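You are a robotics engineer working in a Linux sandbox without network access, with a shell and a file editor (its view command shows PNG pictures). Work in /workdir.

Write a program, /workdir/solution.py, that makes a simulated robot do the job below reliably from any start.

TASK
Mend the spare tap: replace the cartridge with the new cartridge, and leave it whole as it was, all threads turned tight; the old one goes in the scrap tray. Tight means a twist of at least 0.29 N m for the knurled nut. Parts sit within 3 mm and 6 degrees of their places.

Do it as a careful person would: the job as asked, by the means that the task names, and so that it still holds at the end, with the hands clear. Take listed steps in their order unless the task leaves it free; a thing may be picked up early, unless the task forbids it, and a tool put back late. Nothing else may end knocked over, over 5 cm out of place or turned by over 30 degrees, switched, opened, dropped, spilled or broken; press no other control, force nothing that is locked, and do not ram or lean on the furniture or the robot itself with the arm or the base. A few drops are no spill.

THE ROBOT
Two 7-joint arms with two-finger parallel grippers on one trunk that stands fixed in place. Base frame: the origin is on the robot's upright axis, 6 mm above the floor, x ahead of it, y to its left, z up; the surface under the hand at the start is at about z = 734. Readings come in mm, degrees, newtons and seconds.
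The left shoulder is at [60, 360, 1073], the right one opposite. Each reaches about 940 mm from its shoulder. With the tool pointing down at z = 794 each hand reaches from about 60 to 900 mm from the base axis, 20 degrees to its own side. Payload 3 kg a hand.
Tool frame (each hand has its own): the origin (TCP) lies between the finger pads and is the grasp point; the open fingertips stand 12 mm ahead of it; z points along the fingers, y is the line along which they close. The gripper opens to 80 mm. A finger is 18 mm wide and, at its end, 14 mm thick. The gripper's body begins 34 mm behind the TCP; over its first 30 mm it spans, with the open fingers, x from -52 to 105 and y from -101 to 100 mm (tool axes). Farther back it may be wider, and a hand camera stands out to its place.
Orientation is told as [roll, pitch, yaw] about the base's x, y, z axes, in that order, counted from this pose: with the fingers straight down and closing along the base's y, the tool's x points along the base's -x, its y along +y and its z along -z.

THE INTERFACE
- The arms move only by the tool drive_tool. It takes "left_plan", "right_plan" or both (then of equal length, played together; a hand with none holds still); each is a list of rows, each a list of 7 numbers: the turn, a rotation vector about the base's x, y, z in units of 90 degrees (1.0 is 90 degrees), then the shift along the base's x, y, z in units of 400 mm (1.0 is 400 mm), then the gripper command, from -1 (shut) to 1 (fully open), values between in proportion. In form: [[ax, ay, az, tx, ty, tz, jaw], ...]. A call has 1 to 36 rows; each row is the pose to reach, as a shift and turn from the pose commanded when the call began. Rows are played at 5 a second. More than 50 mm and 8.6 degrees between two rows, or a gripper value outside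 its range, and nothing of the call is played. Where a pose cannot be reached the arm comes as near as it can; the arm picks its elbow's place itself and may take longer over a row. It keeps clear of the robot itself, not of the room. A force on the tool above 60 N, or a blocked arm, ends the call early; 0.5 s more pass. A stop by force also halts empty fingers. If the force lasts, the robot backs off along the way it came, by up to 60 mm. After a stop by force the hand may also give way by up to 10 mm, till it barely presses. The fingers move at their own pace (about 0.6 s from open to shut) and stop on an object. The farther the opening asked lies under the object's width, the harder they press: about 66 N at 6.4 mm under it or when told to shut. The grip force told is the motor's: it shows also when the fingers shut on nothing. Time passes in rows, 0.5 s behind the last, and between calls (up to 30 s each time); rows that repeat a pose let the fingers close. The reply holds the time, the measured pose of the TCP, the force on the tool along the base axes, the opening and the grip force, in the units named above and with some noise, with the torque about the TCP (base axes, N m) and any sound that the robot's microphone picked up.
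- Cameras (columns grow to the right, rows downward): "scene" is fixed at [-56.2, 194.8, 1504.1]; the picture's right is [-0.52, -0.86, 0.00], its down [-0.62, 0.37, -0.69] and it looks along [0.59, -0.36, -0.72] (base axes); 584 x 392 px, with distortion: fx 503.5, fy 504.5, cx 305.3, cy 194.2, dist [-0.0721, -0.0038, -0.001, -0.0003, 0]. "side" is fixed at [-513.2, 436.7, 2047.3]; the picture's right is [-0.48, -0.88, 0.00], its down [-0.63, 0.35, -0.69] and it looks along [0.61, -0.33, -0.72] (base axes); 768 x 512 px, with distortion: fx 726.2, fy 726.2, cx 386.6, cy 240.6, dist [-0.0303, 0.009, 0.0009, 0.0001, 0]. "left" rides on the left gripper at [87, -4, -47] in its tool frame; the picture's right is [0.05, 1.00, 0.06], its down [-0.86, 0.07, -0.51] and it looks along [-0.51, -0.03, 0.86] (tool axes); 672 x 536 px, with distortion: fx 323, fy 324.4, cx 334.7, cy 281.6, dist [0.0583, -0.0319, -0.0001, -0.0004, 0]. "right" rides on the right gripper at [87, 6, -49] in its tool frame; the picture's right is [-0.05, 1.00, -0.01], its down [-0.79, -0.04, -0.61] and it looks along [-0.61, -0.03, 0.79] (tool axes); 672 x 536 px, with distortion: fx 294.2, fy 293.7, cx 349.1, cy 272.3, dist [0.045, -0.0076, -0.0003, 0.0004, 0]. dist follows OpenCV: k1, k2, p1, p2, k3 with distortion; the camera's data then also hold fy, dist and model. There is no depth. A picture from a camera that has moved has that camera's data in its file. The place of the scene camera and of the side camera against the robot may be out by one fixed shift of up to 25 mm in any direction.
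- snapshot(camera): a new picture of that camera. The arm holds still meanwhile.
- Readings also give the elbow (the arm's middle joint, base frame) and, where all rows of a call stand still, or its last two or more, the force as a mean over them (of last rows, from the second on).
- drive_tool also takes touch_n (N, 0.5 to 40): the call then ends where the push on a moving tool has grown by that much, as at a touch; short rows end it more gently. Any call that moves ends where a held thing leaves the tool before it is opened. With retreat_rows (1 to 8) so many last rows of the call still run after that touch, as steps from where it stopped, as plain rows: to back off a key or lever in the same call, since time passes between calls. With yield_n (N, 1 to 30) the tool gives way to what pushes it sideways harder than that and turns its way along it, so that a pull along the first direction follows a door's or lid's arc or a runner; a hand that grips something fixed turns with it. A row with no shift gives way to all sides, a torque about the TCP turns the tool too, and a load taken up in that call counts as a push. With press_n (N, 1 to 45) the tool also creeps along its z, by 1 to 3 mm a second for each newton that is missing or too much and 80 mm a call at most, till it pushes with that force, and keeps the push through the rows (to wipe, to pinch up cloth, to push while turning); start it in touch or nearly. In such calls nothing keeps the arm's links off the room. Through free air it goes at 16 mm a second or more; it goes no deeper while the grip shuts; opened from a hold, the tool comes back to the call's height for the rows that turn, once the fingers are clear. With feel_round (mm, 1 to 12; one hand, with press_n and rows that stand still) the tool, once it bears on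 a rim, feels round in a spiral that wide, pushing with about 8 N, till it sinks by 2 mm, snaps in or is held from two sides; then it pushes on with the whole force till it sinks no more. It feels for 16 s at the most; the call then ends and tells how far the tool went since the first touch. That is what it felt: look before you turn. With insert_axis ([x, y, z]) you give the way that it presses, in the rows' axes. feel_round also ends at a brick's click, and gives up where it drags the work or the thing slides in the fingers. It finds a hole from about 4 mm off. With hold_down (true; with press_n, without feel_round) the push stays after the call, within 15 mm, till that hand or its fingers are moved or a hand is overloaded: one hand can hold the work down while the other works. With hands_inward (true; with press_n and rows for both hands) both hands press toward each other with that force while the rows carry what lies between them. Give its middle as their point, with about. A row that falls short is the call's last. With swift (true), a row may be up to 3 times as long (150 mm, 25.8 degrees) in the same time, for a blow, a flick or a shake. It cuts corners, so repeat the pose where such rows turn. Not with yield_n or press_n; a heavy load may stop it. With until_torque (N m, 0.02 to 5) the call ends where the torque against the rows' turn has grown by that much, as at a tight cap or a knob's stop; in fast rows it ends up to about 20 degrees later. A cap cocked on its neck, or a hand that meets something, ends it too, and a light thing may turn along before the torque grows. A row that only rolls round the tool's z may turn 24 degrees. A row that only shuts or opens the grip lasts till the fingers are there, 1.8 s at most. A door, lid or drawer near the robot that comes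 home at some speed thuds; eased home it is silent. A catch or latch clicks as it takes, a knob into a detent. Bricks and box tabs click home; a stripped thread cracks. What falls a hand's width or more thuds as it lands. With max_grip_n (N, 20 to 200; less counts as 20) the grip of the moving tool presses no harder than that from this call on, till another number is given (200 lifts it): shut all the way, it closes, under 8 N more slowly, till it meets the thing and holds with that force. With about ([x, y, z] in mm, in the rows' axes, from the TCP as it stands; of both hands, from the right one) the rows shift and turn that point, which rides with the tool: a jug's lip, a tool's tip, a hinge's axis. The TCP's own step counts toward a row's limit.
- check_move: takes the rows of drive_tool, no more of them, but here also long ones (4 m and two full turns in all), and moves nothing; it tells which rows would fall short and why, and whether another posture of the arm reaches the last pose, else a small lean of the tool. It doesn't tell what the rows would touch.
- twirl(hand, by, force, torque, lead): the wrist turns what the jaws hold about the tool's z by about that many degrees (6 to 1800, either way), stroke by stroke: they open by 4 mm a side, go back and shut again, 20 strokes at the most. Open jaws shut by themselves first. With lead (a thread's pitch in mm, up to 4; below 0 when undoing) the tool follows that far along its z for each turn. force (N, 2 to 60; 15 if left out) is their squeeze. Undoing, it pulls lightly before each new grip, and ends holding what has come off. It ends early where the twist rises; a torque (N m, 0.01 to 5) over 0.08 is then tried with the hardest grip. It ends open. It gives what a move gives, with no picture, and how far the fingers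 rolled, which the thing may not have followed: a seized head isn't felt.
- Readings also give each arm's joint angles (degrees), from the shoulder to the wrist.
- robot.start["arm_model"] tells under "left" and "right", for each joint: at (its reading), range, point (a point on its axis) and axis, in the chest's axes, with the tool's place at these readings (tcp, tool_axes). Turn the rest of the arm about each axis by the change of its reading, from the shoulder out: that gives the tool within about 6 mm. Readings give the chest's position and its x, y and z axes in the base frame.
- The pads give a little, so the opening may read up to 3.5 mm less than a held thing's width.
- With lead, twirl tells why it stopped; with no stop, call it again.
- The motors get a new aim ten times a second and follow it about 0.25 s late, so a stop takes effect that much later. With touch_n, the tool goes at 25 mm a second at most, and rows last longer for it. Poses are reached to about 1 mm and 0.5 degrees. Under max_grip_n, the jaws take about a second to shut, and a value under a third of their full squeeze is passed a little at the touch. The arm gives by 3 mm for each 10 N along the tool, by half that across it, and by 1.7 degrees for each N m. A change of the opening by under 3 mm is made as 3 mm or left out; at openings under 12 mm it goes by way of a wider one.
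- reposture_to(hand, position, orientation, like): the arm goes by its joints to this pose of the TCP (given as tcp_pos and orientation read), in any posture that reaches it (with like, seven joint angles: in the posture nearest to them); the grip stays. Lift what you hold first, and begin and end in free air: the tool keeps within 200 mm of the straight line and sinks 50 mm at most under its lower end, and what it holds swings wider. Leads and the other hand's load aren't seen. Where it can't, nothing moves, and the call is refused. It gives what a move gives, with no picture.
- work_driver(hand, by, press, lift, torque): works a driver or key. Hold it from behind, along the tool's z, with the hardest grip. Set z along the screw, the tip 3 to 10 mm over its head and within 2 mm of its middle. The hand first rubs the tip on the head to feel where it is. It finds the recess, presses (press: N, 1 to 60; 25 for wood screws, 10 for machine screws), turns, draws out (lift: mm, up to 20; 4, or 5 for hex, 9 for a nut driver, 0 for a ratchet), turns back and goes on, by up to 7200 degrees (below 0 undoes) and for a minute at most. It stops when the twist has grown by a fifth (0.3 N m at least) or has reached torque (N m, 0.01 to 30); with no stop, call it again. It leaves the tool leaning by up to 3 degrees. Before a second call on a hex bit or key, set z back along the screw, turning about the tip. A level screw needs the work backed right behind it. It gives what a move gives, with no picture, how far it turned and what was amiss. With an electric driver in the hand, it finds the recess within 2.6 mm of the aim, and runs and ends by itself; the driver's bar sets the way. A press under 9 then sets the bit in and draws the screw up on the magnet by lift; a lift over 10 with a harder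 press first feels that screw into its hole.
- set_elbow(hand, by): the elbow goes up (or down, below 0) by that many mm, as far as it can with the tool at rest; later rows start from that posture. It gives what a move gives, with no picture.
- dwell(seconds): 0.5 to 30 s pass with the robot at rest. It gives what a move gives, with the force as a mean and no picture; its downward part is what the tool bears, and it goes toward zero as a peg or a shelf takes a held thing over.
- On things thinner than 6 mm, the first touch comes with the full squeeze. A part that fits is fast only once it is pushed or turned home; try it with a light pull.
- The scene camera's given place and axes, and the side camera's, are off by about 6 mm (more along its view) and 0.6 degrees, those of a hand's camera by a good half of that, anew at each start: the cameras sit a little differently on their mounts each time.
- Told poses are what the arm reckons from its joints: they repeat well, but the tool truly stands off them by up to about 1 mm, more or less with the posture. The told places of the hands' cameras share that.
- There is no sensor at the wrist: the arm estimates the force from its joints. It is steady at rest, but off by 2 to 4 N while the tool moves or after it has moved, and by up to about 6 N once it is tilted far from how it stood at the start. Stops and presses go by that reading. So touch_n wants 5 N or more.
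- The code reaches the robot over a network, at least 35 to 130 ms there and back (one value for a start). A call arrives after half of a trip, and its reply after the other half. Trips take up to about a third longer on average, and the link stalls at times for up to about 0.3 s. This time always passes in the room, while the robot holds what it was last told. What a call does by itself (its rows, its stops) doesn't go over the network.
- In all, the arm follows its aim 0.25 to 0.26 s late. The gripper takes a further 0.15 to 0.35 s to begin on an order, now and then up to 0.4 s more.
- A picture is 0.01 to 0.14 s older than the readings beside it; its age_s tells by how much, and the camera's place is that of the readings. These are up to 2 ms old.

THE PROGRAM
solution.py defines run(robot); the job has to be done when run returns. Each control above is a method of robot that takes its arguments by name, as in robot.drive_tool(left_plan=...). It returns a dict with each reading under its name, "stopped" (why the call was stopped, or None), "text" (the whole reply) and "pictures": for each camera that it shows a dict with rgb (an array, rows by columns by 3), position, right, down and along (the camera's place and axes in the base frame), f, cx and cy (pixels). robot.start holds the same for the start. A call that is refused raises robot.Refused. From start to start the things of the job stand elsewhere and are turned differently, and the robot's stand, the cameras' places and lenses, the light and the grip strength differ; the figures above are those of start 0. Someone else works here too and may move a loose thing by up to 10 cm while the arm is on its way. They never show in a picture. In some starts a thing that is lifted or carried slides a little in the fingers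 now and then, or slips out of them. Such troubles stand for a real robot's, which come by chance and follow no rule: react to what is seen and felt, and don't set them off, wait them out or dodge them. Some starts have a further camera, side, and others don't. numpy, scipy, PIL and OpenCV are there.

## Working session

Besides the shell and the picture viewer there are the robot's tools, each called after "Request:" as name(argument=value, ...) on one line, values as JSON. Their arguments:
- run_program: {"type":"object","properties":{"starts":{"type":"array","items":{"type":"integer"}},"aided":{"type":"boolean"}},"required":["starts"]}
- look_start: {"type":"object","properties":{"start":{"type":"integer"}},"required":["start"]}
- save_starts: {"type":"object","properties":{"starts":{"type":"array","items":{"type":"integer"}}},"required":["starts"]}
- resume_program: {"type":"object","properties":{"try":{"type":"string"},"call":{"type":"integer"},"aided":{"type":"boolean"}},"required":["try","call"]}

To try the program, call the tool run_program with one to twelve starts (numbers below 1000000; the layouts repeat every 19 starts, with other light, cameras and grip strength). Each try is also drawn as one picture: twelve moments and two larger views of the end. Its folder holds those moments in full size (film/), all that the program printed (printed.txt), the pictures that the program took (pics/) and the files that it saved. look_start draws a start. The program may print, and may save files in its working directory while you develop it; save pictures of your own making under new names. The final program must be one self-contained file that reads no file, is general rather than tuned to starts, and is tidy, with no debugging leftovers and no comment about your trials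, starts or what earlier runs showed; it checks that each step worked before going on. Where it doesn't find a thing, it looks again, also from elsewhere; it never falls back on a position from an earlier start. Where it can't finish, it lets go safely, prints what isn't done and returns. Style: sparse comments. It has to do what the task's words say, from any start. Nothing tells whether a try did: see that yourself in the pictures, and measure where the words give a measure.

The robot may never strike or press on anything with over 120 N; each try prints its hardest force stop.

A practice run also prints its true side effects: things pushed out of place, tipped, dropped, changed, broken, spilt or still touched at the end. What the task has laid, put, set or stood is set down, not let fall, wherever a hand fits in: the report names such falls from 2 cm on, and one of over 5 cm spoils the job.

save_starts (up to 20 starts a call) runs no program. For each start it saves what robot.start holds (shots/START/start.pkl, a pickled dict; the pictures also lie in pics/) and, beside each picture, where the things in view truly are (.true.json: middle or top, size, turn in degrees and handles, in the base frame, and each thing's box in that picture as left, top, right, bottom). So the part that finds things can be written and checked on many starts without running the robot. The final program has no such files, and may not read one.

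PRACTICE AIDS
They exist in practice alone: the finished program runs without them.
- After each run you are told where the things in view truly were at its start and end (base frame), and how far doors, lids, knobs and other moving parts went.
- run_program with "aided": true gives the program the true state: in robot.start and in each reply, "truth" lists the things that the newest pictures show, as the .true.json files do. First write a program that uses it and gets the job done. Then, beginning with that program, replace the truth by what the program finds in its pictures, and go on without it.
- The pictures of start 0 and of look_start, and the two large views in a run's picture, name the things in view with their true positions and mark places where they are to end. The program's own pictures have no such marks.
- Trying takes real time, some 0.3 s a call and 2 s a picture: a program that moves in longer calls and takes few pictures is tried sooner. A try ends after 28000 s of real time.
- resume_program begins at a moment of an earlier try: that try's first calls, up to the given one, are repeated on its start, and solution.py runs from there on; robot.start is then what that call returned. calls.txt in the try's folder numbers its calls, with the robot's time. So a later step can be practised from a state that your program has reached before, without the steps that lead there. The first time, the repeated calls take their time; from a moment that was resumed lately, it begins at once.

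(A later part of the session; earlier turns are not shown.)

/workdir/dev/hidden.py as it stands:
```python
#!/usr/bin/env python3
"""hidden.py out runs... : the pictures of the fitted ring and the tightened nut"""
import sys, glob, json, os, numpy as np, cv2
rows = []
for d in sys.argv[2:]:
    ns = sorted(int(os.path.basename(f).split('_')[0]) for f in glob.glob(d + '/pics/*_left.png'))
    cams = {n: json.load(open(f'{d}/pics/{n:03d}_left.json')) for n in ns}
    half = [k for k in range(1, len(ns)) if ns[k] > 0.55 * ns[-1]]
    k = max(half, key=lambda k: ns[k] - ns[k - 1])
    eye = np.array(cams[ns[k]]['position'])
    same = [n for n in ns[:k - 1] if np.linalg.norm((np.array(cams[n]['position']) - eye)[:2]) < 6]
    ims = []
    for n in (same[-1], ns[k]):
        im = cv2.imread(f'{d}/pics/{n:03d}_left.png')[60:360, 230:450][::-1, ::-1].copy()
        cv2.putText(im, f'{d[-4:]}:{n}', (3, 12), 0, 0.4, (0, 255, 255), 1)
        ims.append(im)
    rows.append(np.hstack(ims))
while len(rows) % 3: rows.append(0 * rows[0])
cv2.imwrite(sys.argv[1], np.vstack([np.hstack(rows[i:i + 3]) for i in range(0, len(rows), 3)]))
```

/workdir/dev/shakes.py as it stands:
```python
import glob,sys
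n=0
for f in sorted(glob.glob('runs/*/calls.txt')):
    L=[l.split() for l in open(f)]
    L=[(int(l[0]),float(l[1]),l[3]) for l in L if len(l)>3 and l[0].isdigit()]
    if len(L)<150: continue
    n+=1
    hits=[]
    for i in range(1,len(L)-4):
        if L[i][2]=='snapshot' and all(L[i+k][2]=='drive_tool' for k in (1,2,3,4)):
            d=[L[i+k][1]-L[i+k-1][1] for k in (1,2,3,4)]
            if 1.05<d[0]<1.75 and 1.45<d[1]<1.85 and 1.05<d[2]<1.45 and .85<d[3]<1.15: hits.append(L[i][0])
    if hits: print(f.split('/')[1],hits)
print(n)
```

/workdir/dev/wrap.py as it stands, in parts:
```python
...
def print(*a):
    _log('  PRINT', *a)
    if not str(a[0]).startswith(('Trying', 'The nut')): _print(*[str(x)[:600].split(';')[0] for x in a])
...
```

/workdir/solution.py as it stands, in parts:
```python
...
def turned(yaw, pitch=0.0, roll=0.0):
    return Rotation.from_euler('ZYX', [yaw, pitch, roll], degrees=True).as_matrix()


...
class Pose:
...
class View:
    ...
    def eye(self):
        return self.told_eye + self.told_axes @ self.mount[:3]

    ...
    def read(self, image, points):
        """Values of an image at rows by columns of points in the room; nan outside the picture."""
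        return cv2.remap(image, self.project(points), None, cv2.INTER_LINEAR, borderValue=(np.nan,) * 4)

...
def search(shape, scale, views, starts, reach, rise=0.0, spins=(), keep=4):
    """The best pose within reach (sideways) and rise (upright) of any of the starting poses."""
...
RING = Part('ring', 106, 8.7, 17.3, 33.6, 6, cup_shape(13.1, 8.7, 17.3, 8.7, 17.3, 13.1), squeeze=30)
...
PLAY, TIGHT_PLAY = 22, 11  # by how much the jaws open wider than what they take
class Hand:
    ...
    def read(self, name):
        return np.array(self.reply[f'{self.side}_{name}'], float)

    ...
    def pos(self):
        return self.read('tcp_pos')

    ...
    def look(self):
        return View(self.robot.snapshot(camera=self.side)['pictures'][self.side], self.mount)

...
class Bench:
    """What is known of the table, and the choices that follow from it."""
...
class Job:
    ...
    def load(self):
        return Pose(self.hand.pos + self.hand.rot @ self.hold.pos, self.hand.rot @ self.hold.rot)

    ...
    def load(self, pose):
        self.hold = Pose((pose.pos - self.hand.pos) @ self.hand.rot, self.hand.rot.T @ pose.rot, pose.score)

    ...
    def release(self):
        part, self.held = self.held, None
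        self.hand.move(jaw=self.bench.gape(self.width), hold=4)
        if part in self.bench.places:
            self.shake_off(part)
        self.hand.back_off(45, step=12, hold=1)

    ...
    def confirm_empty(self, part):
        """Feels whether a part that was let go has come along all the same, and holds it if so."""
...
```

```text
truly, at the start (base frame, mm): new cartridge middle [627.0, 93.0, 771.0], turned 101.0 degrees; cover dome middle [506.0, 62.0, 839.0], turned -94.0 degrees; mixer handle middle [472.0, 65.0, 881.0], turned -94.0 degrees; scrap top [536.0, -85.0, 736.0], turned -84.0 degrees; palm brush middle [396.0, -270.0, 767.0], turned -101.0 degrees; pink soap bottle middle [605.0, -248.0, 781.0], turned -110.0 degrees; scrap tray middle [536.0, -85.0, 744.0], turned -84.0 degrees; pink pump head middle [505.0, -386.0, 743.0], turned -66.0 degrees; green soap bottle middle [664.0, -347.0, 781.0], turned -119.0 degrees; cream gift box right inner wall middle [560.0, 339.0, 733.0], turned to 0.0 degrees (shut 90.0, open 0.0); cream gift box right front ear middle [460.0, 387.0, 733.0], turned to -0.0 degrees (shut 90.0, open 0.0); cream gift box right wall top middle [552.0, 370.0, 733.0], turned to 0.0 degrees (shut 90.0, open 0.0); cream gift box right outer wall middle [543.0, 401.0, 733.0], turned to -0.0 degrees (shut 90.0, open 0.0)
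truly, at the end (base frame, mm): new cartridge middle [505.0, 62.0, 841.0], turned -95.0 degrees; cover dome middle [506.0, 62.0, 839.0], turned -94.0 degrees; mixer handle middle [472.0, 65.0, 881.0], turned -94.0 degrees; cartridge middle [536.0, -84.0, 775.0], turned -98.0 degrees; scrap top [536.0, -85.0, 736.0], turned -84.0 degrees; drip grid middle [417.0, -556.0, 744.0], turned -120.0 degrees; cream gift box left front ear middle [400.0, 609.0, 733.0], turned to -0.0 degrees (shut 90.0, open 0.0); cream gift box front wall middle [429.0, 497.0, 733.0], turned to 0.0 degrees (shut 90.0, open 0.0)
truly, parts that move: cream gift box right inner wall turns from 90 (shut) to 0 (open) degrees: 0 at the start, 0 to 0 on the way, 0 at the end; cream gift box right front ear turns from 90 (shut) to 0 (open) degrees: -0 at the start, -0 to -0 on the way, -0 at the end; cream gift box right wall top turns from 90 (shut) to 0 (open) degrees: 0 at the start, 0 to 0 on the way, 0 at the end; cream gift box right outer wall turns from 90 (shut) to 0 (open) degrees: -0 at the start, -0 to -0 on the way, -0 at the end; cream gift box front wall turns from 90 (shut) to 0 (open) degrees: 0 at the start, 0 to 0 on the way, 0 at the end; cream gift box right back ear turns from 90 (shut) to 0 (open) degrees: 0 at the start, 0 to 0 on the way, 0 at the end; cream gift box right lid wing turns from 90 (shut) to 0 (open) degrees: 0 at the start, 0 to 0 on the way, 0 at the end; cream gift box back wall turns from 90 (shut) to 0 (open) degrees: -0 at the start, -0 to -0 on the way, -0 at the end
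The nut is tightened with 0.90 N m.
The tap is mended.

start 2074: the program ran to its end; ended at 710 s after 403 calls; force stops 0; side effects: none; picture: runs/069_start2074/film.png
truly, at the start (base frame, mm): new cartridge middle [363.0, -65.0, 768.0], turned 7.0 degrees; cover dome middle [516.0, -79.0, 833.0], turned -93.0 degrees; mixer handle middle [483.0, -78.0, 874.0], turned -93.0 degrees; scrap top [543.0, -220.0, 734.0], turned -90.0 degrees; spare tap leaflet middle [746.0, -67.0, 863.0], turned -95.0 degrees; cream gift box right lid wing middle [649.0, 262.0, 731.0], turned to 0.0 degrees (shut 90.0, open 0.0); cream gift box right back ear middle [562.0, 268.0, 731.0], turned to 0.0 degrees (shut 90.0, open 0.0); cream gift box right inner wall middle [466.0, 213.0, 731.0], turned to 0.0 degrees (shut 90.0, open 0.0); cream gift box right wall top middle [472.0, 245.0, 731.0], turned to 0.0 degrees (shut 90.0, open 0.0); cream gift box right outer wall middle [478.0, 276.0, 731.0], turned to -0.0 degrees (shut 90.0, open 0.0); cream gift box lid middle [668.0, 364.0, 731.0], turned to -0.0 degrees (shut 90.0, open 0.0); palm brush middle [514.0, -384.0, 765.0], turned -106.0 degrees; cream gift box tuck flap middle [747.0, 348.0, 731.0], turned to -0.0 degrees (shut 90.0, open 0.0); cream gift box back wall middle [586.0, 380.0, 731.0], turned to -0.0 degrees (shut 90.0, open 0.0); pink soap bottle middle [587.0, -437.0, 779.0], turned -49.0 degrees; cream gift box middle [502.0, 397.0, 731.0], turned -101.0 degrees
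truly, at the end (base frame, mm): new cartridge middle [515.0, -79.0, 835.0], turned -93.0 degrees; cover dome middle [516.0, -79.0, 833.0], turned -93.0 degrees; mixer handle middle [483.0, -78.0, 874.0], turned -92.0 degrees; cartridge middle [540.0, -219.0, 772.0], turned -94.0 degrees; scrap top [543.0, -220.0, 734.0], turned -90.0 degrees; cream gift box left front ear middle [442.0, 526.0, 731.0], turned to -0.0 degrees (shut 90.0, open 0.0); pink pump head middle [479.0, -524.0, 741.0], turned -90.0 degrees; cream gift box front wall middle [419.0, 413.0, 731.0], turned to 0.0 degrees (shut 90.0, open 0.0)
truly, parts that move: cream gift box right lid wing turns from 90 (shut) to 0 (open) degrees: 0 at the start, 0 to 0 on the way, 0 at the end; cream gift box right back ear turns from 90 (shut) to 0 (open) degrees: 0 at the start, 0 to 0 on the way, 0 at the end; cream gift box right inner wall turns from 90 (shut) to 0 (open) degrees: 0 at the start, 0 to 0 on the way, 0 at the end; cream gift box right wall top turns from 90 (shut) to 0 (open) degrees: 0 at the start, 0 to 0 on the way, 0 at the end; cream gift box right outer wall turns from 90 (shut) to 0 (open) degrees: -0 at the start, -0 to -0 on the way, -0 at the end; cream gift box lid turns from 90 (shut) to 0 (open) degrees: -0 at the start, -0 to -0 on the way, -0 at the end; cream gift box tuck flap turns from 90 (shut) to 0 (open) degrees: -0 at the start, -0 to -0 on the way, -0 at the end; cream gift box back wall turns from 90 (shut) to 0 (open) degrees: -0 at the start, -0 to -0 on the way, -0 at the end
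The nut is tightened with 0.81 N m.
The tap is mended.

start 2075: the program ran to its end; ended at 773 s after 418 calls; force stops 0; side effects: none; picture: runs/069_start2075/film.png
truly, at the start (base frame, mm): new cartridge middle [545.0, 134.0, 776.0], turned 140.0 degrees; cover dome middle [484.0, 20.0, 839.0], turned -93.0 degrees; mixer handle middle [452.0, 22.0, 879.0], turned -93.0 degrees; scrap top [501.0, -143.0, 743.0], turned -86.0 degrees; palm brush middle [475.0, -293.0, 776.0], turned -131.0 degrees; pink soap bottle middle [624.0, -304.0, 788.0], turned -88.0 degrees; scrap tray middle [501.0, -143.0, 751.0], turned -86.0 degrees; green soap bottle middle [651.0, -405.0, 788.0], turned -88.0 degrees; spare tap leaflet middle [810.0, 36.0, 871.0], turned -88.0 degrees; pink pump head middle [496.0, -410.0, 749.0], turned -101.0 degrees; cream gift box right lid wing middle [605.0, 420.0, 740.0], turned to 0.0 degrees (shut 90.0, open 0.0)
truly, at the end (base frame, mm): new cartridge middle [482.0, 20.0, 842.0], turned -93.0 degrees; cover dome middle [484.0, 20.0, 839.0], turned -93.0 degrees; mixer handle middle [452.0, 22.0, 879.0], turned -93.0 degrees; cartridge middle [498.0, -143.0, 780.0], turned -89.0 degrees; scrap top [502.0, -143.0, 743.0], turned -86.0 degrees; cream gift box right front ear middle [372.0, 523.0, 740.0], turned to -0.0 degrees (shut 90.0, open 0.0); drip grid middle [417.0, -519.0, 749.0], turned -88.0 degrees; cream gift box front wall middle [422.0, 626.0, 740.0], turned to 0.0 degrees (shut 90.0, open 0.0); cream gift box right outer wall middle [444.0, 479.0, 740.0], turned to -0.0 degrees (shut 90.0, open 0.0); cream gift box right wall top middle [429.0, 450.0, 740.0], turned to 0.0 degrees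 (shut 90.0, open 0.0); cream gift box right inner wall middle [415.0, 421.0, 740.0], turned to 0.0 degrees (shut 90.0, open 0.0); cream gift box middle [498.0, 589.0, 740.0], turned -116.0 degrees
truly, parts that move: cream gift box right lid wing turns from 90 (shut) to 0 (open) degrees: 0 at the start, 0 to 0 on the way, 0 at the end; cream gift box right inner wall turns from 90 (shut) to 0 (open) degrees: 0 at the start, 0 to 0 on the way, 0 at the end; cream gift box right wall top turns from 90 (shut) to 0 (open) degrees: 0 at the start, 0 to 0 on the way, 0 at the end; cream gift box right back ear turns from 90 (shut) to 0 (open) degrees: 0 at the start, 0 to 0 on the way, 0 at the end; cream gift box right outer wall turns from 90 (shut) to 0 (open) degrees: -0 at the start, -0 to -0 on the way, -0 at the end; cream gift box right front ear turns from 90 (shut) to 0 (open) degrees: -0 at the start, -0 to -0 on the way, -0 at the end; cream gift box tuck flap turns from 90 (shut) to 0 (open) degrees: -0 at the start, -0 to -0 on the way, -0 at the end; cream gift box lid turns from 90 (shut) to 0 (open) degrees: -0 at the start, -0 to -0 on the way, -0 at the end
Trying to fit the nut: it was no longer there.
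The nut is tightened with 0.94 N m.
The tap is mended.

start 2076: the program ran to its end; ended at 707 s after 380 calls; force stops 0; side effects: none; picture: runs/069_start2076/film.png
truly, at the start (base frame, mm): new cartridge middle [503.0, 185.0, 772.0], turned -9.0 degrees; cover dome middle [419.0, 48.0, 836.0], turned -85.0 degrees; mixer handle middle [387.0, 45.0, 877.0], turned -85.0 degrees; scrap top [475.0, -96.0, 738.0], turned -99.0 degrees; pink soap bottle middle [580.0, -252.0, 783.0], turned -90.0 degrees; spare tap leaflet middle [679.0, 128.0, 866.0], turned -82.0 degrees; green soap bottle middle [635.0, -364.0, 783.0], turned -92.0 degrees; scrap tray middle [475.0, -96.0, 746.0], turned -99.0 degrees; pink pump head middle [481.0, -321.0, 744.0], turned -57.0 degrees; palm brush middle [409.0, -285.0, 766.0], turned -68.0 degrees; soap set leaflet middle [828.0, -445.0, 866.0], turned -80.0 degrees; cream gift box right inner wall middle [310.0, 385.0, 735.0], turned to 0.0 degrees (shut 90.0, open 0.0); cream gift box right back ear middle [389.0, 462.0, 735.0], turned to 0.0 degrees (shut 90.0, open 0.0); cream gift box right lid wing middle [474.0, 480.0, 735.0], turned to 0.0 degrees (shut 90.0, open 0.0); cream gift box right wall top middle [308.0, 417.0, 735.0], turned to 0.0 degrees (shut 90.0, open 0.0); cream gift box right outer wall middle [305.0, 449.0, 735.0], turned to -0.0 degrees (shut 90.0, open 0.0)
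truly, at the end (base frame, mm): new cartridge middle [418.0, 48.0, 838.0], turned -86.0 degrees; cover dome middle [419.0, 48.0, 836.0], turned -86.0 degrees; mixer handle middle [387.0, 46.0, 877.0], turned -85.0 degrees; cartridge middle [474.0, -95.0, 776.0], turned -91.0 degrees; scrap top [475.0, -96.0, 738.0], turned -99.0 degrees; cream gift box middle [297.0, 571.0, 735.0], turned -86.0 degrees; cream gift box back wall middle [383.0, 577.0, 735.0], turned to -0.0 degrees (shut 90.0, open 0.0); cream gift box right outer wall middle [305.0, 449.0, 735.0], turned to -0.0 degrees (shut 90.0, open 0.0); cream gift box right back ear middle [389.0, 462.0, 735.0], turned to 0.0 degrees (shut 90.0, open 0.0); drip grid middle [421.0, -478.0, 745.0], turned -87.0 degrees; cream gift box front wall middle [212.0, 565.0, 735.0], turned to 0.0 degrees (shut 90.0, open 0.0); cream gift box right wall top middle [308.0, 417.0, 735.0], turned to 0.0 degrees (shut 90.0, open 0.0); cream gift box right front ear middle [221.0, 451.0, 735.0], turned to -0.0 degrees (shut 90.0, open 0.0); cream gift box lid middle [466.0, 583.0, 735.0], turned to -0.0 degrees (shut 90.0, open 0.0); cream gift box right inner wall middle [310.0, 385.0, 735.0], turned to 0.0 degrees (shut 90.0, open 0.0); cream gift box right lid wing middle [474.0, 480.0, 735.0], turned to 0.0 degrees (shut 90.0, open 0.0)
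truly, parts that move: cream gift box right inner wall turns from 90 (shut) to 0 (open) degrees: 0 at the start, 0 to 0 on the way, 0 at the end; cream gift box right back ear turns from 90 (shut) to 0 (open) degrees: 0 at the start, 0 to 0 on the way, 0 at the end; cream gift box right lid wing turns from 90 (shut) to 0 (open) degrees: 0 at the start, 0 to 0 on the way, 0 at the end; cream gift box right wall top turns from 90 (shut) to 0 (open) degrees: 0 at the start, 0 to 0 on the way, 0 at the end; cream gift box right outer wall turns from 90 (shut) to 0 (open) degrees: -0 at the start, -0 to -0 on the way, -0 at the end; cream gift box right front ear turns from 90 (shut) to 0 (open) degrees: -0 at the start, -0 to -0 on the way, -0 at the end; cream gift box back wall turns from 90 (shut) to 0 (open) degrees: -0 at the start, -0 to -0 on the way, -0 at the end; cream gift box lid turns from 90 (shut) to 0 (open) degrees: -0 at the start, -0 to -0 on the way, -0 at the end
The nut is tightened with 1.57 N m.
The tap is mended.

start 2077: the program ran to its end; ended at 737 s after 412 calls; force stops 0; side effects: none; picture: runs/069_start2077/film.png
truly, at the start (base frame, mm): new cartridge middle [348.0, 27.0, 783.0], turned -114.0 degrees; cover dome middle [457.0, -40.0, 852.0], turned -86.0 degrees; mixer handle middle [422.0, -43.0, 896.0], turned -86.0 degrees; scrap top [492.0, -177.0, 746.0], turned -82.0 degrees; spare tap leaflet middle [658.0, 15.0, 875.0], turned -82.0 degrees; pink soap bottle middle [645.0, -335.0, 791.0], turned -94.0 degrees; cream gift box right inner wall middle [416.0, 287.0, 744.0], turned to 0.0 degrees (shut 90.0, open 0.0); palm brush middle [485.0, -363.0, 779.0], turned -44.0 degrees; cream gift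 box right wall top middle [405.0, 317.0, 744.0], turned to 0.0 degrees (shut 90.0, open 0.0); scrap tray middle [492.0, -177.0, 755.0], turned -82.0 degrees; cream gift box right outer wall middle [393.0, 347.0, 744.0], turned to -0.0 degrees (shut 90.0, open 0.0); green soap bottle middle [657.0, -441.0, 791.0], turned -82.0 degrees; cream gift box right back ear middle [470.0, 383.0, 744.0], turned to 0.0 degrees (shut 90.0, open 0.0); cream gift box right front ear middle [312.0, 325.0, 744.0], turned to -0.0 degrees (shut 90.0, open 0.0); pink pump head middle [494.0, -463.0, 753.0], turned -136.0 degrees; cream gift box right lid wing middle [547.0, 424.0, 744.0], turned to 0.0 degrees (shut 90.0, open 0.0)
truly, at the end (base frame, mm): new cartridge middle [455.0, -41.0, 854.0], turned -87.0 degrees; cover dome middle [457.0, -40.0, 852.0], turned -87.0 degrees; mixer handle middle [422.0, -43.0, 896.0], turned -86.0 degrees; cartridge middle [489.0, -177.0, 787.0], turned -81.0 degrees; scrap top [492.0, -177.0, 746.0], turned -82.0 degrees; cream gift box left outer wall middle [308.0, 577.0, 744.0], turned to -0.0 degrees (shut 90.0, open 0.0); cream gift box left wall top middle [297.0, 607.0, 744.0], turned to 0.0 degrees (shut 90.0, open 0.0); cream gift box middle [351.0, 462.0, 744.0], turned -70.0 degrees; cream gift box left back ear middle [390.0, 599.0, 744.0], turned to 0.0 degrees (shut 90.0, open 0.0); cream gift box left front ear middle [232.0, 540.0, 744.0], turned to -0.0 degrees (shut 90.0, open 0.0); cream gift box left inner wall middle [286.0, 637.0, 744.0], turned to 0.0 degrees (shut 90.0, open 0.0); cream gift box back wall middle [431.0, 492.0, 744.0], turned to -0.0 degrees (shut 90.0, open 0.0); cream gift box front wall middle [271.0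, 432.0, 744.0], turned to 0.0 degrees (shut 90.0, open 0.0); drip grid middle [439.0, -657.0, 753.0], turned -61.0 degrees; pink pump head middle [494.0, -463.0, 753.0], turned -136.0 degrees; cream gift box left lid wing middle [475.0, 618.0, 744.0], turned to 0.0 degrees (shut 90.0, open 0.0)
truly, parts that move: cream gift box right inner wall turns from 90 (shut) to 0 (open) degrees: 0 at the start, 0 to 0 on the way, 0 at the end; cream gift box right wall top turns from 90 (shut) to 0 (open) degrees: 0 at the start, 0 to 0 on the way, 0 at the end; cream gift box right outer wall turns from 90 (shut) to 0 (open) degrees: -0 at the start, -0 to -0 on the way, -0 at the end; cream gift box right back ear turns from 90 (shut) to 0 (open) degrees: 0 at the start, 0 to 0 on the way, 0 at the end; cream gift box right front ear turns from 90 (shut) to 0 (open) degrees: -0 at the start, -0 to -0 on the way, -0 at the end; cream gift box right lid wing turns from 90 (shut) to 0 (open) degrees: 0 at the start, 0 to 0 on the way, 0 at the end; cream gift box back wall turns from 90 (shut) to 0 (open) degrees: -0 at the start, -0 to -0 on the way, -0 at the end; cream gift box front wall turns from 90 (shut) to 0 (open) degrees: 0 at the start, 0 to 0 on the way, 0 at the end
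Trying to take off the ring: it slipped out of the fingers.
The nut is tightened with 0.82 N m.
The tap is mended.

start 2078: the program ran to its end; ended at 749 s after 418 calls; force stops 0; side effects: none; picture: runs/069_start2078/film.png
truly, at the start (base frame, mm): new cartridge middle [577.0, 125.0, 782.0], turned -85.0 degrees; cover dome middle [443.0, 110.0, 847.0], turned -85.0 degrees; mixer handle middle [410.0, 107.0, 889.0], turned -85.0 degrees; scrap top [471.0, -24.0, 748.0], turned -92.0 degrees; cream gift box right inner wall middle [442.0, 407.0, 745.0], turned to 0.0 degrees (shut 90.0, open 0.0); cream gift box right wall top middle [436.0, 438.0, 745.0], turned to 0.0 degrees (shut 90.0, open 0.0); cream gift box right back ear middle [512.0, 492.0, 745.0], turned to 0.0 degrees (shut 90.0, open 0.0); cream gift box right outer wall middle [431.0, 470.0, 745.0], turned to -0.0 degrees (shut 90.0, open 0.0); spare tap leaflet middle [718.0, 229.0, 876.0], turned -80.0 degrees; cream gift box right lid wing middle [595.0, 518.0, 745.0], turned to 0.0 degrees (shut 90.0, open 0.0); cream gift box right front ear middle [346.0, 463.0, 745.0], turned to -0.0 degrees (shut 90.0, open 0.0); scrap tray middle [471.0, -24.0, 756.0], turned -92.0 degrees; cream gift box back wall middle [494.0, 605.0, 745.0], turned to -0.0 degrees (shut 90.0, open 0.0); cream gift box middle [410.0, 590.0, 745.0], turned -80.0 degrees; palm brush middle [426.0, -234.0, 778.0], turned -42.0 degrees; cream gift box lid middle [577.0, 619.0, 745.0], turned to -0.0 degrees (shut 90.0, open 0.0)
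truly, at the end (base frame, mm): new cartridge middle [441.0, 110.0, 850.0], turned -85.0 degrees; cover dome middle [443.0, 110.0, 847.0], turned -85.0 degrees; mixer handle middle [410.0, 107.0, 889.0], turned -85.0 degrees; cartridge middle [472.0, -25.0, 786.0], turned -83.0 degrees; scrap top [471.0, -24.0, 748.0], turned -92.0 degrees; cream gift box front wall middle [326.0, 576.0, 745.0], turned to 0.0 degrees (shut 90.0, open 0.0); cream gift box right front ear middle [346.0, 463.0, 745.0], turned to -0.0 degrees (shut 90.0, open 0.0); cream gift box middle [410.0, 590.0, 745.0], turned -80.0 degrees; cream gift box right outer wall middle [431.0, 470.0, 745.0], turned to -0.0 degrees (shut 90.0, open 0.0); drip grid middle [464.0, -526.0, 754.0], turned -97.0 degrees; cream gift box right wall top middle [436.0, 438.0, 745.0], turned to 0.0 degrees (shut 90.0, open 0.0); cream gift box left front ear middle [307.0, 689.0, 745.0], turned to -0.0 degrees (shut 90.0, open 0.0); cream gift box right inner wall middle [442.0, 407.0, 745.0], turned to 0.0 degrees (shut 90.0, open 0.0); cream gift box back wall middle [494.0, 605.0, 745.0], turned to -0.0 degrees (shut 90.0, open 0.0); cream gift box left outer wall middle [389.0, 711.0, 745.0], turned to -0.0 degrees (shut 90.0, open 0.0); cream gift box right back ear middle [512.0, 492.0, 745.0], turned to 0.0 degrees (shut 90.0, open 0.0)
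truly, parts that move: cream gift box right inner wall turns from 90 (shut) to 0 (open) degrees: 0 at the start, 0 to 0 on the way, 0 at the end; cream gift box right wall top turns from 90 (shut) to 0 (open) degrees: 0 at the start, 0 to 0 on the way, 0 at the end; cream gift box right back ear turns from 90 (shut) to 0 (open) degrees: 0 at the start, 0 to 0 on the way, 0 at the end; cream gift box right outer wall turns from 90 (shut) to 0 (open) degrees: -0 at the start, -0 to -0 on the way, -0 at the end; cream gift box right lid wing turns from 90 (shut) to 0 (open) degrees: 0 at the start, 0 to 0 on the way, 0 at the end; cream gift box right front ear turns from 90 (shut) to 0 (open) degrees: -0 at the start, -0 to -0 on the way, -0 at the end; cream gift box back wall turns from 90 (shut) to 0 (open) degrees: -0 at the start, -0 to -0 on the way, -0 at the end; cream gift box lid turns from 90 (shut) to 0 (open) degrees: -0 at the start, -0 to -0 on the way, -0 at the end
The nut is tightened with 0.79 N m.
The tap is mended.

start 2079: the program ran to its end; ended at 744 s after 407 calls; force stops 0; side effects: none; picture: runs/069_start2079/film.png
truly, at the start (base frame, mm): new cartridge middle [533.0, 194.0, 787.0], turned -62.0 degrees; cover dome middle [579.0, 63.0, 857.0], turned -93.0 degrees; mixer handle middle [543.0, 64.0, 901.0], turned -93.0 degrees; scrap top [600.0, -63.0, 750.0], turned -104.0 degrees; pink soap bottle middle [733.0, -253.0, 795.0], turned -136.0 degrees; green soap bottle middle [664.0, -343.0, 795.0], turned -112.0 degrees; pink pump head middle [604.0, -296.0, 757.0], turned -53.0 degrees; scrap tray middle [600.0, -63.0, 758.0], turned -104.0 degrees; palm brush middle [490.0, -293.0, 782.0], turned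 -87.0 degrees; spare tap leaflet middle [806.0, 47.0, 879.0], turned -88.0 degrees; cream gift box right front ear middle [595.0, 372.0, 747.0], turned to -0.0 degrees (shut 90.0, open 0.0); cream gift box front wall middle [510.0, 450.0, 747.0], turned to 0.0 degrees (shut 90.0, open 0.0)
truly, at the end (base frame, mm): new cartridge middle [577.0, 63.0, 859.0], turned -93.0 degrees; cover dome middle [579.0, 63.0, 857.0], turned -93.0 degrees; mixer handle middle [543.0, 64.0, 901.0], turned -92.0 degrees; cartridge middle [596.0, -60.0, 791.0], turned -94.0 degrees; scrap top [600.0, -63.0, 750.0], turned -104.0 degrees; drip grid middle [514.0, -480.0, 758.0], turned -89.0 degrees; cream gift box front wall middle [510.0, 450.0, 747.0], turned to 0.0 degrees (shut 90.0, open 0.0)
truly, parts that move: cream gift box right front ear turns from 90 (shut) to 0 (open) degrees: -0 at the start, -0 to -0 on the way, -0 at the end; cream gift box front wall turns from 90 (shut) to 0 (open) degrees: 0 at the start, 0 to 0 on the way, 0 at the end; cream gift box left front ear turns from 90 (shut) to 0 (open) degrees: -0 at the start, -0 to -0 on the way, -0 at the end; cream gift box right outer wall turns from 90 (shut) to 0 (open) degrees: -0 at the start, -0 to -0 on the way, -0 at the end; cream gift box right wall top turns from 90 (shut) to 0 (open) degrees: 0 at the start, 0 to 0 on the way, 0 at the end; cream gift box right inner wall turns from 90 (shut) to 0 (open) degrees: 0 at the start, 0 to 0 on the way, 0 at the end; cream gift box right back ear turns from 90 (shut) to 0 (open) degrees: 0 at the start, 0 to 0 on the way, 0 at the end; cream gift box back wall turns from 90 (shut) to 0 (open) degrees: -0 at the start, -0 to -0 on the way, -0 at the end
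The nut is tightened with 0.70 N m.
The tap is mended.

start 2080: the program ran to its end; ended at 728 s after 385 calls; force stops 0; side effects: none; picture: runs/069_start2080/film.png
truly, at the start (base frame, mm): new cartridge middle [617.0, 56.0, 778.0], turned -154.0 degrees; cover dome middle [551.0, 84.0, 847.0], turned -89.0 degrees; mixer handle middle [516.0, 83.0, 891.0], turned -89.0 degrees; scrap top [564.0, -76.0, 741.0], turned -86.0 degrees; palm brush middle [488.0, -234.0, 770.0], turned -68.0 degrees; scrap tray middle [564.0, -76.0, 749.0], turned -86.0 degrees; pink pump head middle [592.0, -268.0, 748.0], turned -98.0 degrees; green soap bottle middle [673.0, -324.0, 786.0], turned -97.0 degrees; pink soap bottle middle [748.0, -229.0, 786.0], turned -111.0 degrees; cream gift box right inner wall middle [625.0, 435.0, 738.0], turned to 0.0 degrees (shut 90.0, open 0.0); cream gift box right front ear middle [517.0, 412.0, 738.0], turned to -0.0 degrees (shut 90.0, open 0.0); cream gift box right wall top middle [600.0, 454.0, 738.0], turned to 0.0 degrees (shut 90.0, open 0.0); spare tap leaflet middle [825.0, 157.0, 870.0], turned -75.0 degrees; cream gift box right outer wall middle [574.0, 474.0, 738.0], turned to -0.0 degrees (shut 90.0, open 0.0)
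truly, at the end (base frame, mm): new cartridge middle [549.0, 84.0, 849.0], turned -89.0 degrees; cover dome middle [551.0, 84.0, 847.0], turned -88.0 degrees; mixer handle middle [516.0, 82.0, 891.0], turned -88.0 degrees; cartridge middle [562.0, -75.0, 781.0], turned -94.0 degrees; scrap top [564.0, -76.0, 741.0], turned -86.0 degrees; cream gift box left front ear middle [335.0, 553.0, 738.0], turned to -0.0 degrees (shut 90.0, open 0.0); cream gift box left outer wall middle [380.0, 624.0, 738.0], turned to -0.0 degrees (shut 90.0, open 0.0); cream gift box left wall top middle [355.0, 644.0, 738.0], turned to 0.0 degrees (shut 90.0, open 0.0); cream gift box front wall middle [425.0, 482.0, 738.0], turned to 0.0 degrees (shut 90.0, open 0.0); cream gift box left inner wall middle [330.0, 663.0, 738.0], turned to 0.0 degrees (shut 90.0, open 0.0); cream gift box middle [477.0, 549.0, 738.0], turned -38.0 degrees; drip grid middle [512.0, -521.0, 749.0], turned -71.0 degrees
truly, parts that move: cream gift box right inner wall turns from 90 (shut) to 0 (open) degrees: 0 at the start, 0 to 0 on the way, 0 at the end; cream gift box right front ear turns from 90 (shut) to 0 (open) degrees: -0 at the start, -0 to -0 on the way, -0 at the end; cream gift box right wall top turns from 90 (shut) to 0 (open) degrees: 0 at the start, 0 to 0 on the way, 0 at the end; cream gift box right outer wall turns from 90 (shut) to 0 (open) degrees: -0 at the start, -0 to -0 on the way, -0 at the end; cream gift box front wall turns from 90 (shut) to 0 (open) degrees: 0 at the start, 0 to 0 on the way, 0 at the end; cream gift box left front ear turns from 90 (shut) to 0 (open) degrees: -0 at the start, -0 to -0 on the way, -0 at the end; cream gift box left outer wall turns from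 90 (shut) to 0 (open) degrees: -0 at the start, -0 to -0 on the way, -0 at the end; cream gift box left wall top turns from 90 (shut) to 0 (open) degrees: 0 at the start, 0 to 0 on the way, 0 at the end
The nut is tightened with 0.97 N m.
The tap is mended.

start 2081: the program ran to its end; ended at 797 s after 424 calls; force stops 0; side effects: none; picture: runs/069_start2081/film.png
truly, at the start (base frame, mm): new cartridge middle [618.0, 301.0, 769.0], turned -148.0 degrees; cover dome middle [546.0, 83.0, 833.0], turned -91.0 degrees; mixer handle middle [514.0, 84.0, 873.0], turned -91.0 degrees; scrap top [562.0, -46.0, 736.0], turned -91.0 degrees; palm brush middle [477.0, -266.0, 767.0], turned -121.0 degrees; pink soap bottle middle [659.0, -227.0, 781.0], turned -76.0 degrees; scrap tray middle [562.0, -46.0, 743.0], turned -91.0 degrees; green soap bottle middle [655.0, -316.0, 781.0], turned -91.0 degrees; pink pump head middle [559.0, -368.0, 742.0], turned -48.0 degrees; cream gift box right lid wing middle [595.0, 450.0, 733.0], turned to 0.0 degrees (shut 90.0, open 0.0); cream gift box right back ear middle [510.0, 468.0, 733.0], turned to 0.0 degrees (shut 90.0, open 0.0); cream gift box right inner wall middle [406.0, 429.0, 733.0], turned to 0.0 degrees (shut 90.0, open 0.0); cream gift box right wall top middle [417.0, 459.0, 733.0], turned to 0.0 degrees (shut 90.0, open 0.0); cream gift box right outer wall middle [428.0, 490.0, 733.0], turned to -0.0 degrees (shut 90.0, open 0.0); cream gift box lid middle [629.0, 547.0, 733.0], turned to -0.0 degrees (shut 90.0, open 0.0); cream gift box back wall middle [550.0, 576.0, 733.0], turned to -0.0 degrees (shut 90.0, open 0.0)
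truly, at the end (base frame, mm): new cartridge middle [545.0, 83.0, 835.0], turned -91.0 degrees; cover dome middle [546.0, 83.0, 833.0], turned -91.0 degrees; mixer handle middle [514.0, 84.0, 873.0], turned -91.0 degrees; cartridge middle [560.0, -46.0, 773.0], turned -94.0 degrees; scrap top [562.0, -46.0, 736.0], turned -91.0 degrees; cream gift box right front ear middle [351.0, 525.0, 733.0], turned to -0.0 degrees (shut 90.0, open 0.0); cream gift box right outer wall middle [428.0, 490.0, 733.0], turned to -0.0 degrees (shut 90.0, open 0.0); cream gift box front wall middle [389.0, 634.0, 733.0], turned to 0.0 degrees (shut 90.0, open 0.0); cream gift box right inner wall middle [406.0, 429.0, 733.0], turned to 0.0 degrees (shut 90.0, open 0.0); drip grid middle [482.0, -507.0, 742.0], turned -72.0 degrees; cream gift box middle [469.0, 605.0, 733.0], turned -110.0 degrees
truly, parts that move: cream gift box right lid wing turns from 90 (shut) to 0 (open) degrees: 0 at the start, 0 to 0 on the way, 0 at the end; cream gift box right back ear turns from 90 (shut) to 0 (open) degrees: 0 at the start, 0 to 0 on the way, 0 at the end; cream gift box right inner wall turns from 90 (shut) to 0 (open) degrees: 0 at the start, 0 to 0 on the way, 0 at the end; cream gift box right wall top turns from 90 (shut) to 0 (open) degrees: 0 at the start, 0 to 0 on the way, 0 at the end; cream gift box right outer wall turns from 90 (shut) to 0 (open) degrees: -0 at the start, -0 to -0 on the way, -0 at the end; cream gift box lid turns from 90 (shut) to 0 (open) degrees: -0 at the start, -0 to -0 on the way, -0 at the end; cream gift box back wall turns from 90 (shut) to 0 (open) degrees: -0 at the start, -0 to -0 on the way, -0 at the end; cream gift box right front ear turns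 from 90 (shut) to 0 (open) degrees: -0 at the start, -0 to -0 on the way, -0 at the end
Trying to fit the ring: it was no longer there.
The nut is tightened with 0.79 N m.
The tap is mended.
```

```bash
cd /workdir; python3 dev/hidden.py my/h069.png runs/069_*; python3 dev/shakes.py | grep "^069"; cmp solution.py dev/old/final6.py && echo same; python3 -c "import cv2;print(cv2.imread('my/h069.png').shape)"
```

```text
same
(1200, 1320, 3)
```

View /workdir/my/h069.png

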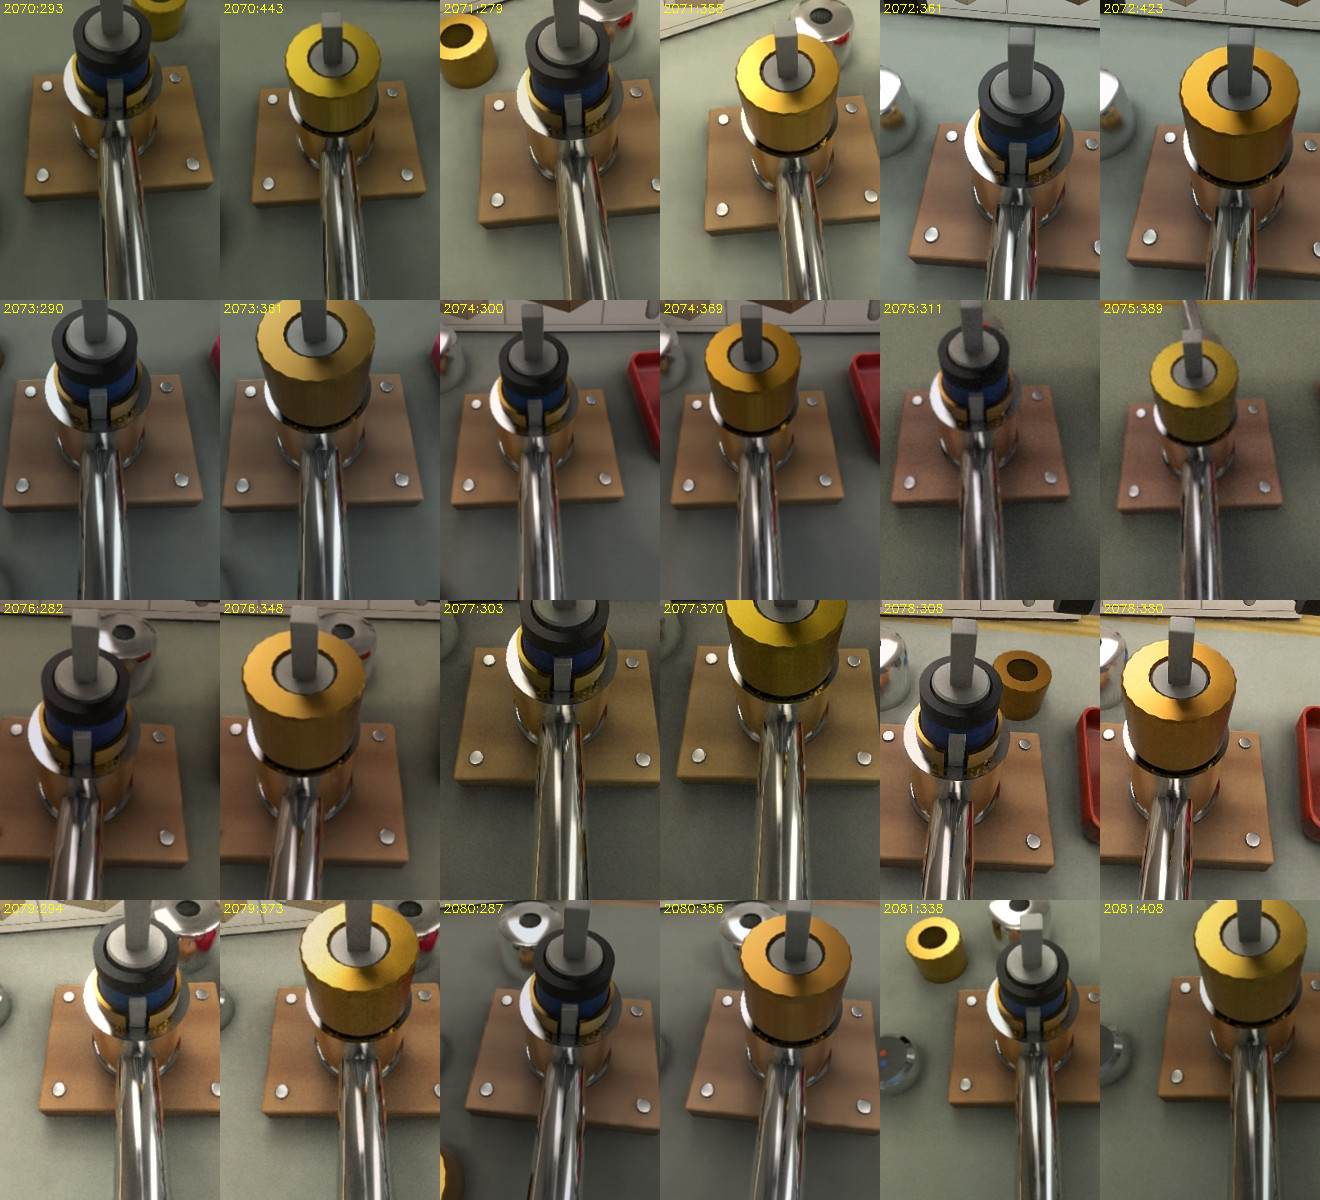

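```bash
cd /workdir && sed 's/.85<d\[3\]<1.15/2.3<d[3]<3.4/' dev/shakes.py | python3 - | grep "^069"; grep -n -i -E "open\(|pickle|imwrite|imread|truth|debug|todo|sleep|start [0-9]|trial" solution.py; grep -n "print(" solution.py; python3 - <<'E'
import ast,re
s=open('/workdir/solution.py').read(); t=ast.parse(s)
names=[n.name for n in ast.walk(t) if isinstance(n,(ast.FunctionDef,ast.ClassDef))]
print('unused:',[n for n in set(names) if len(re.findall(r'\b'+n+r'\b',s))<2])
E
cmp solution.py runs/069_start2081/solution.py && echo "solution.py is the program that was tried"
```

```text
1546:            print(f'The nut is tightened with {self.screw_on():.2f} N m.')
1584:                print(f'Trying to {words}: {mishap}.')
1606:        print(f'Stopped: {trouble}.')
1611:    print(f'Not done: {"; ".join(undone)}.' if undone else 'The tap is mended.')
unused: ['run']
solution.py is the program that was tried
```

```bash
cd /workdir && sed 's/.85<d\[3\]<1.15/True/; s/hits.append(L\[i\]\[0\])/hits.append((L[i][0],round(d[3],1)))/' dev/shakes.py | python3 - | grep "^069"; echo done
cat > /tmp/p.py <<'E'


def run(robot):
    job = Job(robot)
    hand, part = job.hand, RING
    scale = hand.opening / part.width
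    job.bench = Bench(Pose(np.array([454, 110, 750.5]), turned(7)), scale)
    job.width, job.held, hand.jaw = part.width, part, 0
    job.load = search(part.shape, scale, [hand.look()], [Pose(hand.pos - 13.3 * Z, np.eye(3))], 10, 8)
    job.bench.places[part] = job.load
    plain = search
    def logged(*a, **k):
        seen = plain(*a, **k)
        print('seen', np.round((seen.pos - job.load.pos) @ hand.rot, 1), round(seen.score, 2))
        return seen
    globals()['search'] = logged
    job.release()
    job.confirm_empty(part)
    print('laid')
E
cat src/[a-z]_*.py /tmp/p.py > solution.py
```

```text
done
```

Request:
resume_program(try="060_start2064", call=147)

```text
start 2064: the program ran to its end; ended at 304 s after 6 calls; force stops 0; side effects: none; picture: runs/070_start2064/film.png
truly, at the start (base frame, mm): new cartridge middle [557.0, -199.0, 771.0], turned 114.0 degrees; cover dome middle [468.0, -54.0, 832.0], turned -94.0 degrees; mixer handle middle [437.0, -52.0, 871.0], turned -94.0 degrees; scrap top [368.0, 64.0, 738.0], turned -145.0 degrees; pink soap bottle middle [536.0, -374.0, 783.0], turned -115.0 degrees; palm brush middle [361.0, -357.0, 769.0], turned -77.0 degrees; spare tap leaflet middle [747.0, -56.0, 867.0], turned -94.0 degrees; green soap bottle middle [607.0, -450.0, 783.0], turned -83.0 degrees; pink pump head middle [465.0, -494.0, 745.0], turned -119.0 degrees; cream gift box right inner wall middle [591.0, 291.0, 736.0], turned to 0.0 degrees (shut 90.0, open 0.0); cream gift box right wall top middle [570.0, 315.0, 736.0], turned to 0.0 degrees (shut 90.0, open 0.0); cream gift box right outer wall middle [549.0, 340.0, 736.0], turned to -0.0 degrees (shut 90.0, open 0.0); cream gift box right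 front ear middle [480.0, 291.0, 736.0], turned to -0.0 degrees (shut 90.0, open 0.0); cream gift box right back ear middle [608.0, 400.0, 736.0], turned to 0.0 degrees (shut 90.0, open 0.0)
truly, at the end (base frame, mm): new cartridge middle [557.0, -199.0, 771.0], turned 114.0 degrees; thrust ring middle [419.0, -183.0, 739.0], turned -66.0 degrees; knurled nut middle [483.0, -166.0, 751.0], turned 12.0 degrees; cover dome middle [573.0, -49.0, 757.0], turned -125.0 degrees; mixer handle middle [517.0, 77.0, 750.0], turned 149.0 degrees; cartridge middle [466.0, -54.0, 834.0], turned -94.0 degrees; scrap top [368.0, 64.0, 738.0], turned -145.0 degrees; palm brush middle [361.0, -357.0, 769.0], turned -77.0 degrees; pink soap bottle middle [536.0, -374.0, 783.0], turned -115.0 degrees; scrap tray middle [368.0, 64.0, 747.0], turned -145.0 degrees; pink pump head middle [465.0, -494.0, 745.0], turned -119.0 degrees; green soap bottle middle [607.0, -450.0, 783.0], turned -83.0 degrees; spare tap leaflet middle [747.0, -56.0, 867.0], turned -94.0 degrees; drip grid middle [363.0, -635.0, 746.0], turned -78.0 degrees
truly, parts that move: cream gift box right inner wall turns from 90 (shut) to 0 (open) degrees: 0 at the start, 0 to 0 on the way, 0 at the end; cream gift box right wall top turns from 90 (shut) to 0 (open) degrees: 0 at the start, 0 to 0 on the way, 0 at the end; cream gift box right outer wall turns from 90 (shut) to 0 (open) degrees: -0 at the start, -0 to -0 on the way, -0 at the end; cream gift box right front ear turns from 90 (shut) to 0 (open) degrees: -0 at the start, -0 to -0 on the way, -0 at the end; cream gift box right back ear turns from 90 (shut) to 0 (open) degrees: 0 at the start, 0 to 0 on the way, 0 at the end
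seen [0.8 0.2 0. ] 0.63
laid
```

```bash
cd /workdir && cp dev/old/final6.py solution.py && cmp solution.py runs/069_start2081/solution.py && echo "restored: identical to the tried program"
```

```text
restored: identical to the tried program
```

```bash
cd /workdir && python3 - <<'E'
s=open('/tmp/p.py').read()
s=s.replace("scale = hand.opening / part.width","scale = (hand.opening - PLAY) / part.width")
s=s.replace("part.width, part, 0","part.width, part, hand.opening").replace("], 10, 8)","], 16, 8)\n    job.hold.pos[1] = 0")
open('/tmp/p.py','w').write(s)
E
cat src/[a-z]_*.py /tmp/p.py > solution.py
```

```text
(no output)
```

Request:
resume_program(try="060_start2066", call=147)

```text
start 2066: the program ran to its end; ended at 297 s after 6 calls; force stops 0; side effects: none; picture: runs/071_start2066/film.png
truly, at the start (base frame, mm): new cartridge middle [574.0, 56.0, 770.0], turned -49.0 degrees; cover dome middle [488.0, -25.0, 830.0], turned -96.0 degrees; mixer handle middle [457.0, -22.0, 869.0], turned -96.0 degrees; scrap top [493.0, -172.0, 738.0], turned -82.0 degrees; cream gift box right back ear middle [557.0, 368.0, 735.0], turned to 0.0 degrees (shut 90.0, open 0.0); cream gift box right inner wall middle [478.0, 290.0, 735.0], turned to 0.0 degrees (shut 90.0, open 0.0); cream gift box right lid wing middle [643.0, 385.0, 735.0], turned to 0.0 degrees (shut 90.0, open 0.0); cream gift box right wall top middle [476.0, 322.0, 735.0], turned to 0.0 degrees (shut 90.0, open 0.0); scrap tray middle [493.0, -172.0, 746.0], turned -82.0 degrees; cream gift box right outer wall middle [474.0, 354.0, 735.0], turned to -0.0 degrees (shut 90.0, open 0.0); palm brush middle [400.0, -317.0, 771.0], turned -90.0 degrees; pink soap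 bottle middle [610.0, -340.0, 783.0], turned -108.0 degrees; cream gift box back wall middle [551.0, 482.0, 735.0], turned to -0.0 degrees (shut 90.0, open 0.0); pink pump head middle [497.0, -374.0, 745.0], turned -124.0 degrees; cream gift box lid middle [635.0, 488.0, 735.0], turned to -0.0 degrees (shut 90.0, open 0.0); cream gift box right front ear middle [389.0, 357.0, 735.0], turned to -0.0 degrees (shut 90.0, open 0.0)
truly, at the end (base frame, mm): new cartridge middle [574.0, 56.0, 770.0], turned -49.0 degrees; thrust ring middle [521.0, 116.0, 738.0], turned -92.0 degrees; knurled nut middle [386.0, 62.0, 751.0], turned 16.0 degrees; cover dome middle [592.0, -20.0, 756.0], turned -121.0 degrees; mixer handle middle [459.0, 108.0, 750.0], turned -165.0 degrees; cartridge middle [487.0, -25.0, 833.0], turned -96.0 degrees; scrap top [493.0, -172.0, 738.0], turned -82.0 degrees; cream gift box right inner wall middle [478.0, 290.0, 735.0], turned to 0.0 degrees (shut 90.0, open 0.0); cream gift box right wall top middle [476.0, 322.0, 735.0], turned to 0.0 degrees (shut 90.0, open 0.0); cream gift box right outer wall middle [474.0, 354.0, 735.0], turned to -0.0 degrees (shut 90.0, open 0.0); cream gift box right back ear middle [557.0, 368.0, 735.0], turned to 0.0 degrees (shut 90.0, open 0.0); cream gift box right front ear middle [389.0, 357.0, 735.0], turned to -0.0 degrees (shut 90.0, open 0.0); scrap tray middle [493.0, -172.0, 746.0], turned -82.0 degrees; cream gift box right lid wing middle [643.0, 385.0, 735.0], turned to 0.0 degrees (shut 90.0, open 0.0); spare tap leaflet middle [797.0, -27.0, 867.0], turned -113.0 degrees; cream gift box middle [466.0, 477.0, 735.0], turned -86.0 degrees
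truly, parts that move: cream gift box right back ear turns from 90 (shut) to 0 (open) degrees: 0 at the start, 0 to 0 on the way, 0 at the end; cream gift box right inner wall turns from 90 (shut) to 0 (open) degrees: 0 at the start, 0 to 0 on the way, 0 at the end; cream gift box right lid wing turns from 90 (shut) to 0 (open) degrees: 0 at the start, 0 to 0 on the way, 0 at the end; cream gift box right wall top turns from 90 (shut) to 0 (open) degrees: 0 at the start, 0 to 0 on the way, 0 at the end; cream gift box right outer wall turns from 90 (shut) to 0 (open) degrees: -0 at the start, -0 to -0 on the way, -0 at the end; cream gift box back wall turns from 90 (shut) to 0 (open) degrees: -0 at the start, -0 to -0 on the way, -0 at the end; cream gift box lid turns from 90 (shut) to 0 (open) degrees: -0 at the start, -0 to -0 on the way, -0 at the end; cream gift box right front ear turns from 90 (shut) to 0 (open) degrees: -0 at the start, -0 to -0 on the way, -0 at the end
seen [ 0.8  3.2 -0. ] 0.61
laid
```

```bash
cd /workdir && cp dev/old/final6.py solution.py && cmp solution.py runs/069_start2081/solution.py && echo "restored: identical to the tried program" && wc -l solution.py
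```

```text
restored: identical to the tried program
1611 solution.py
```

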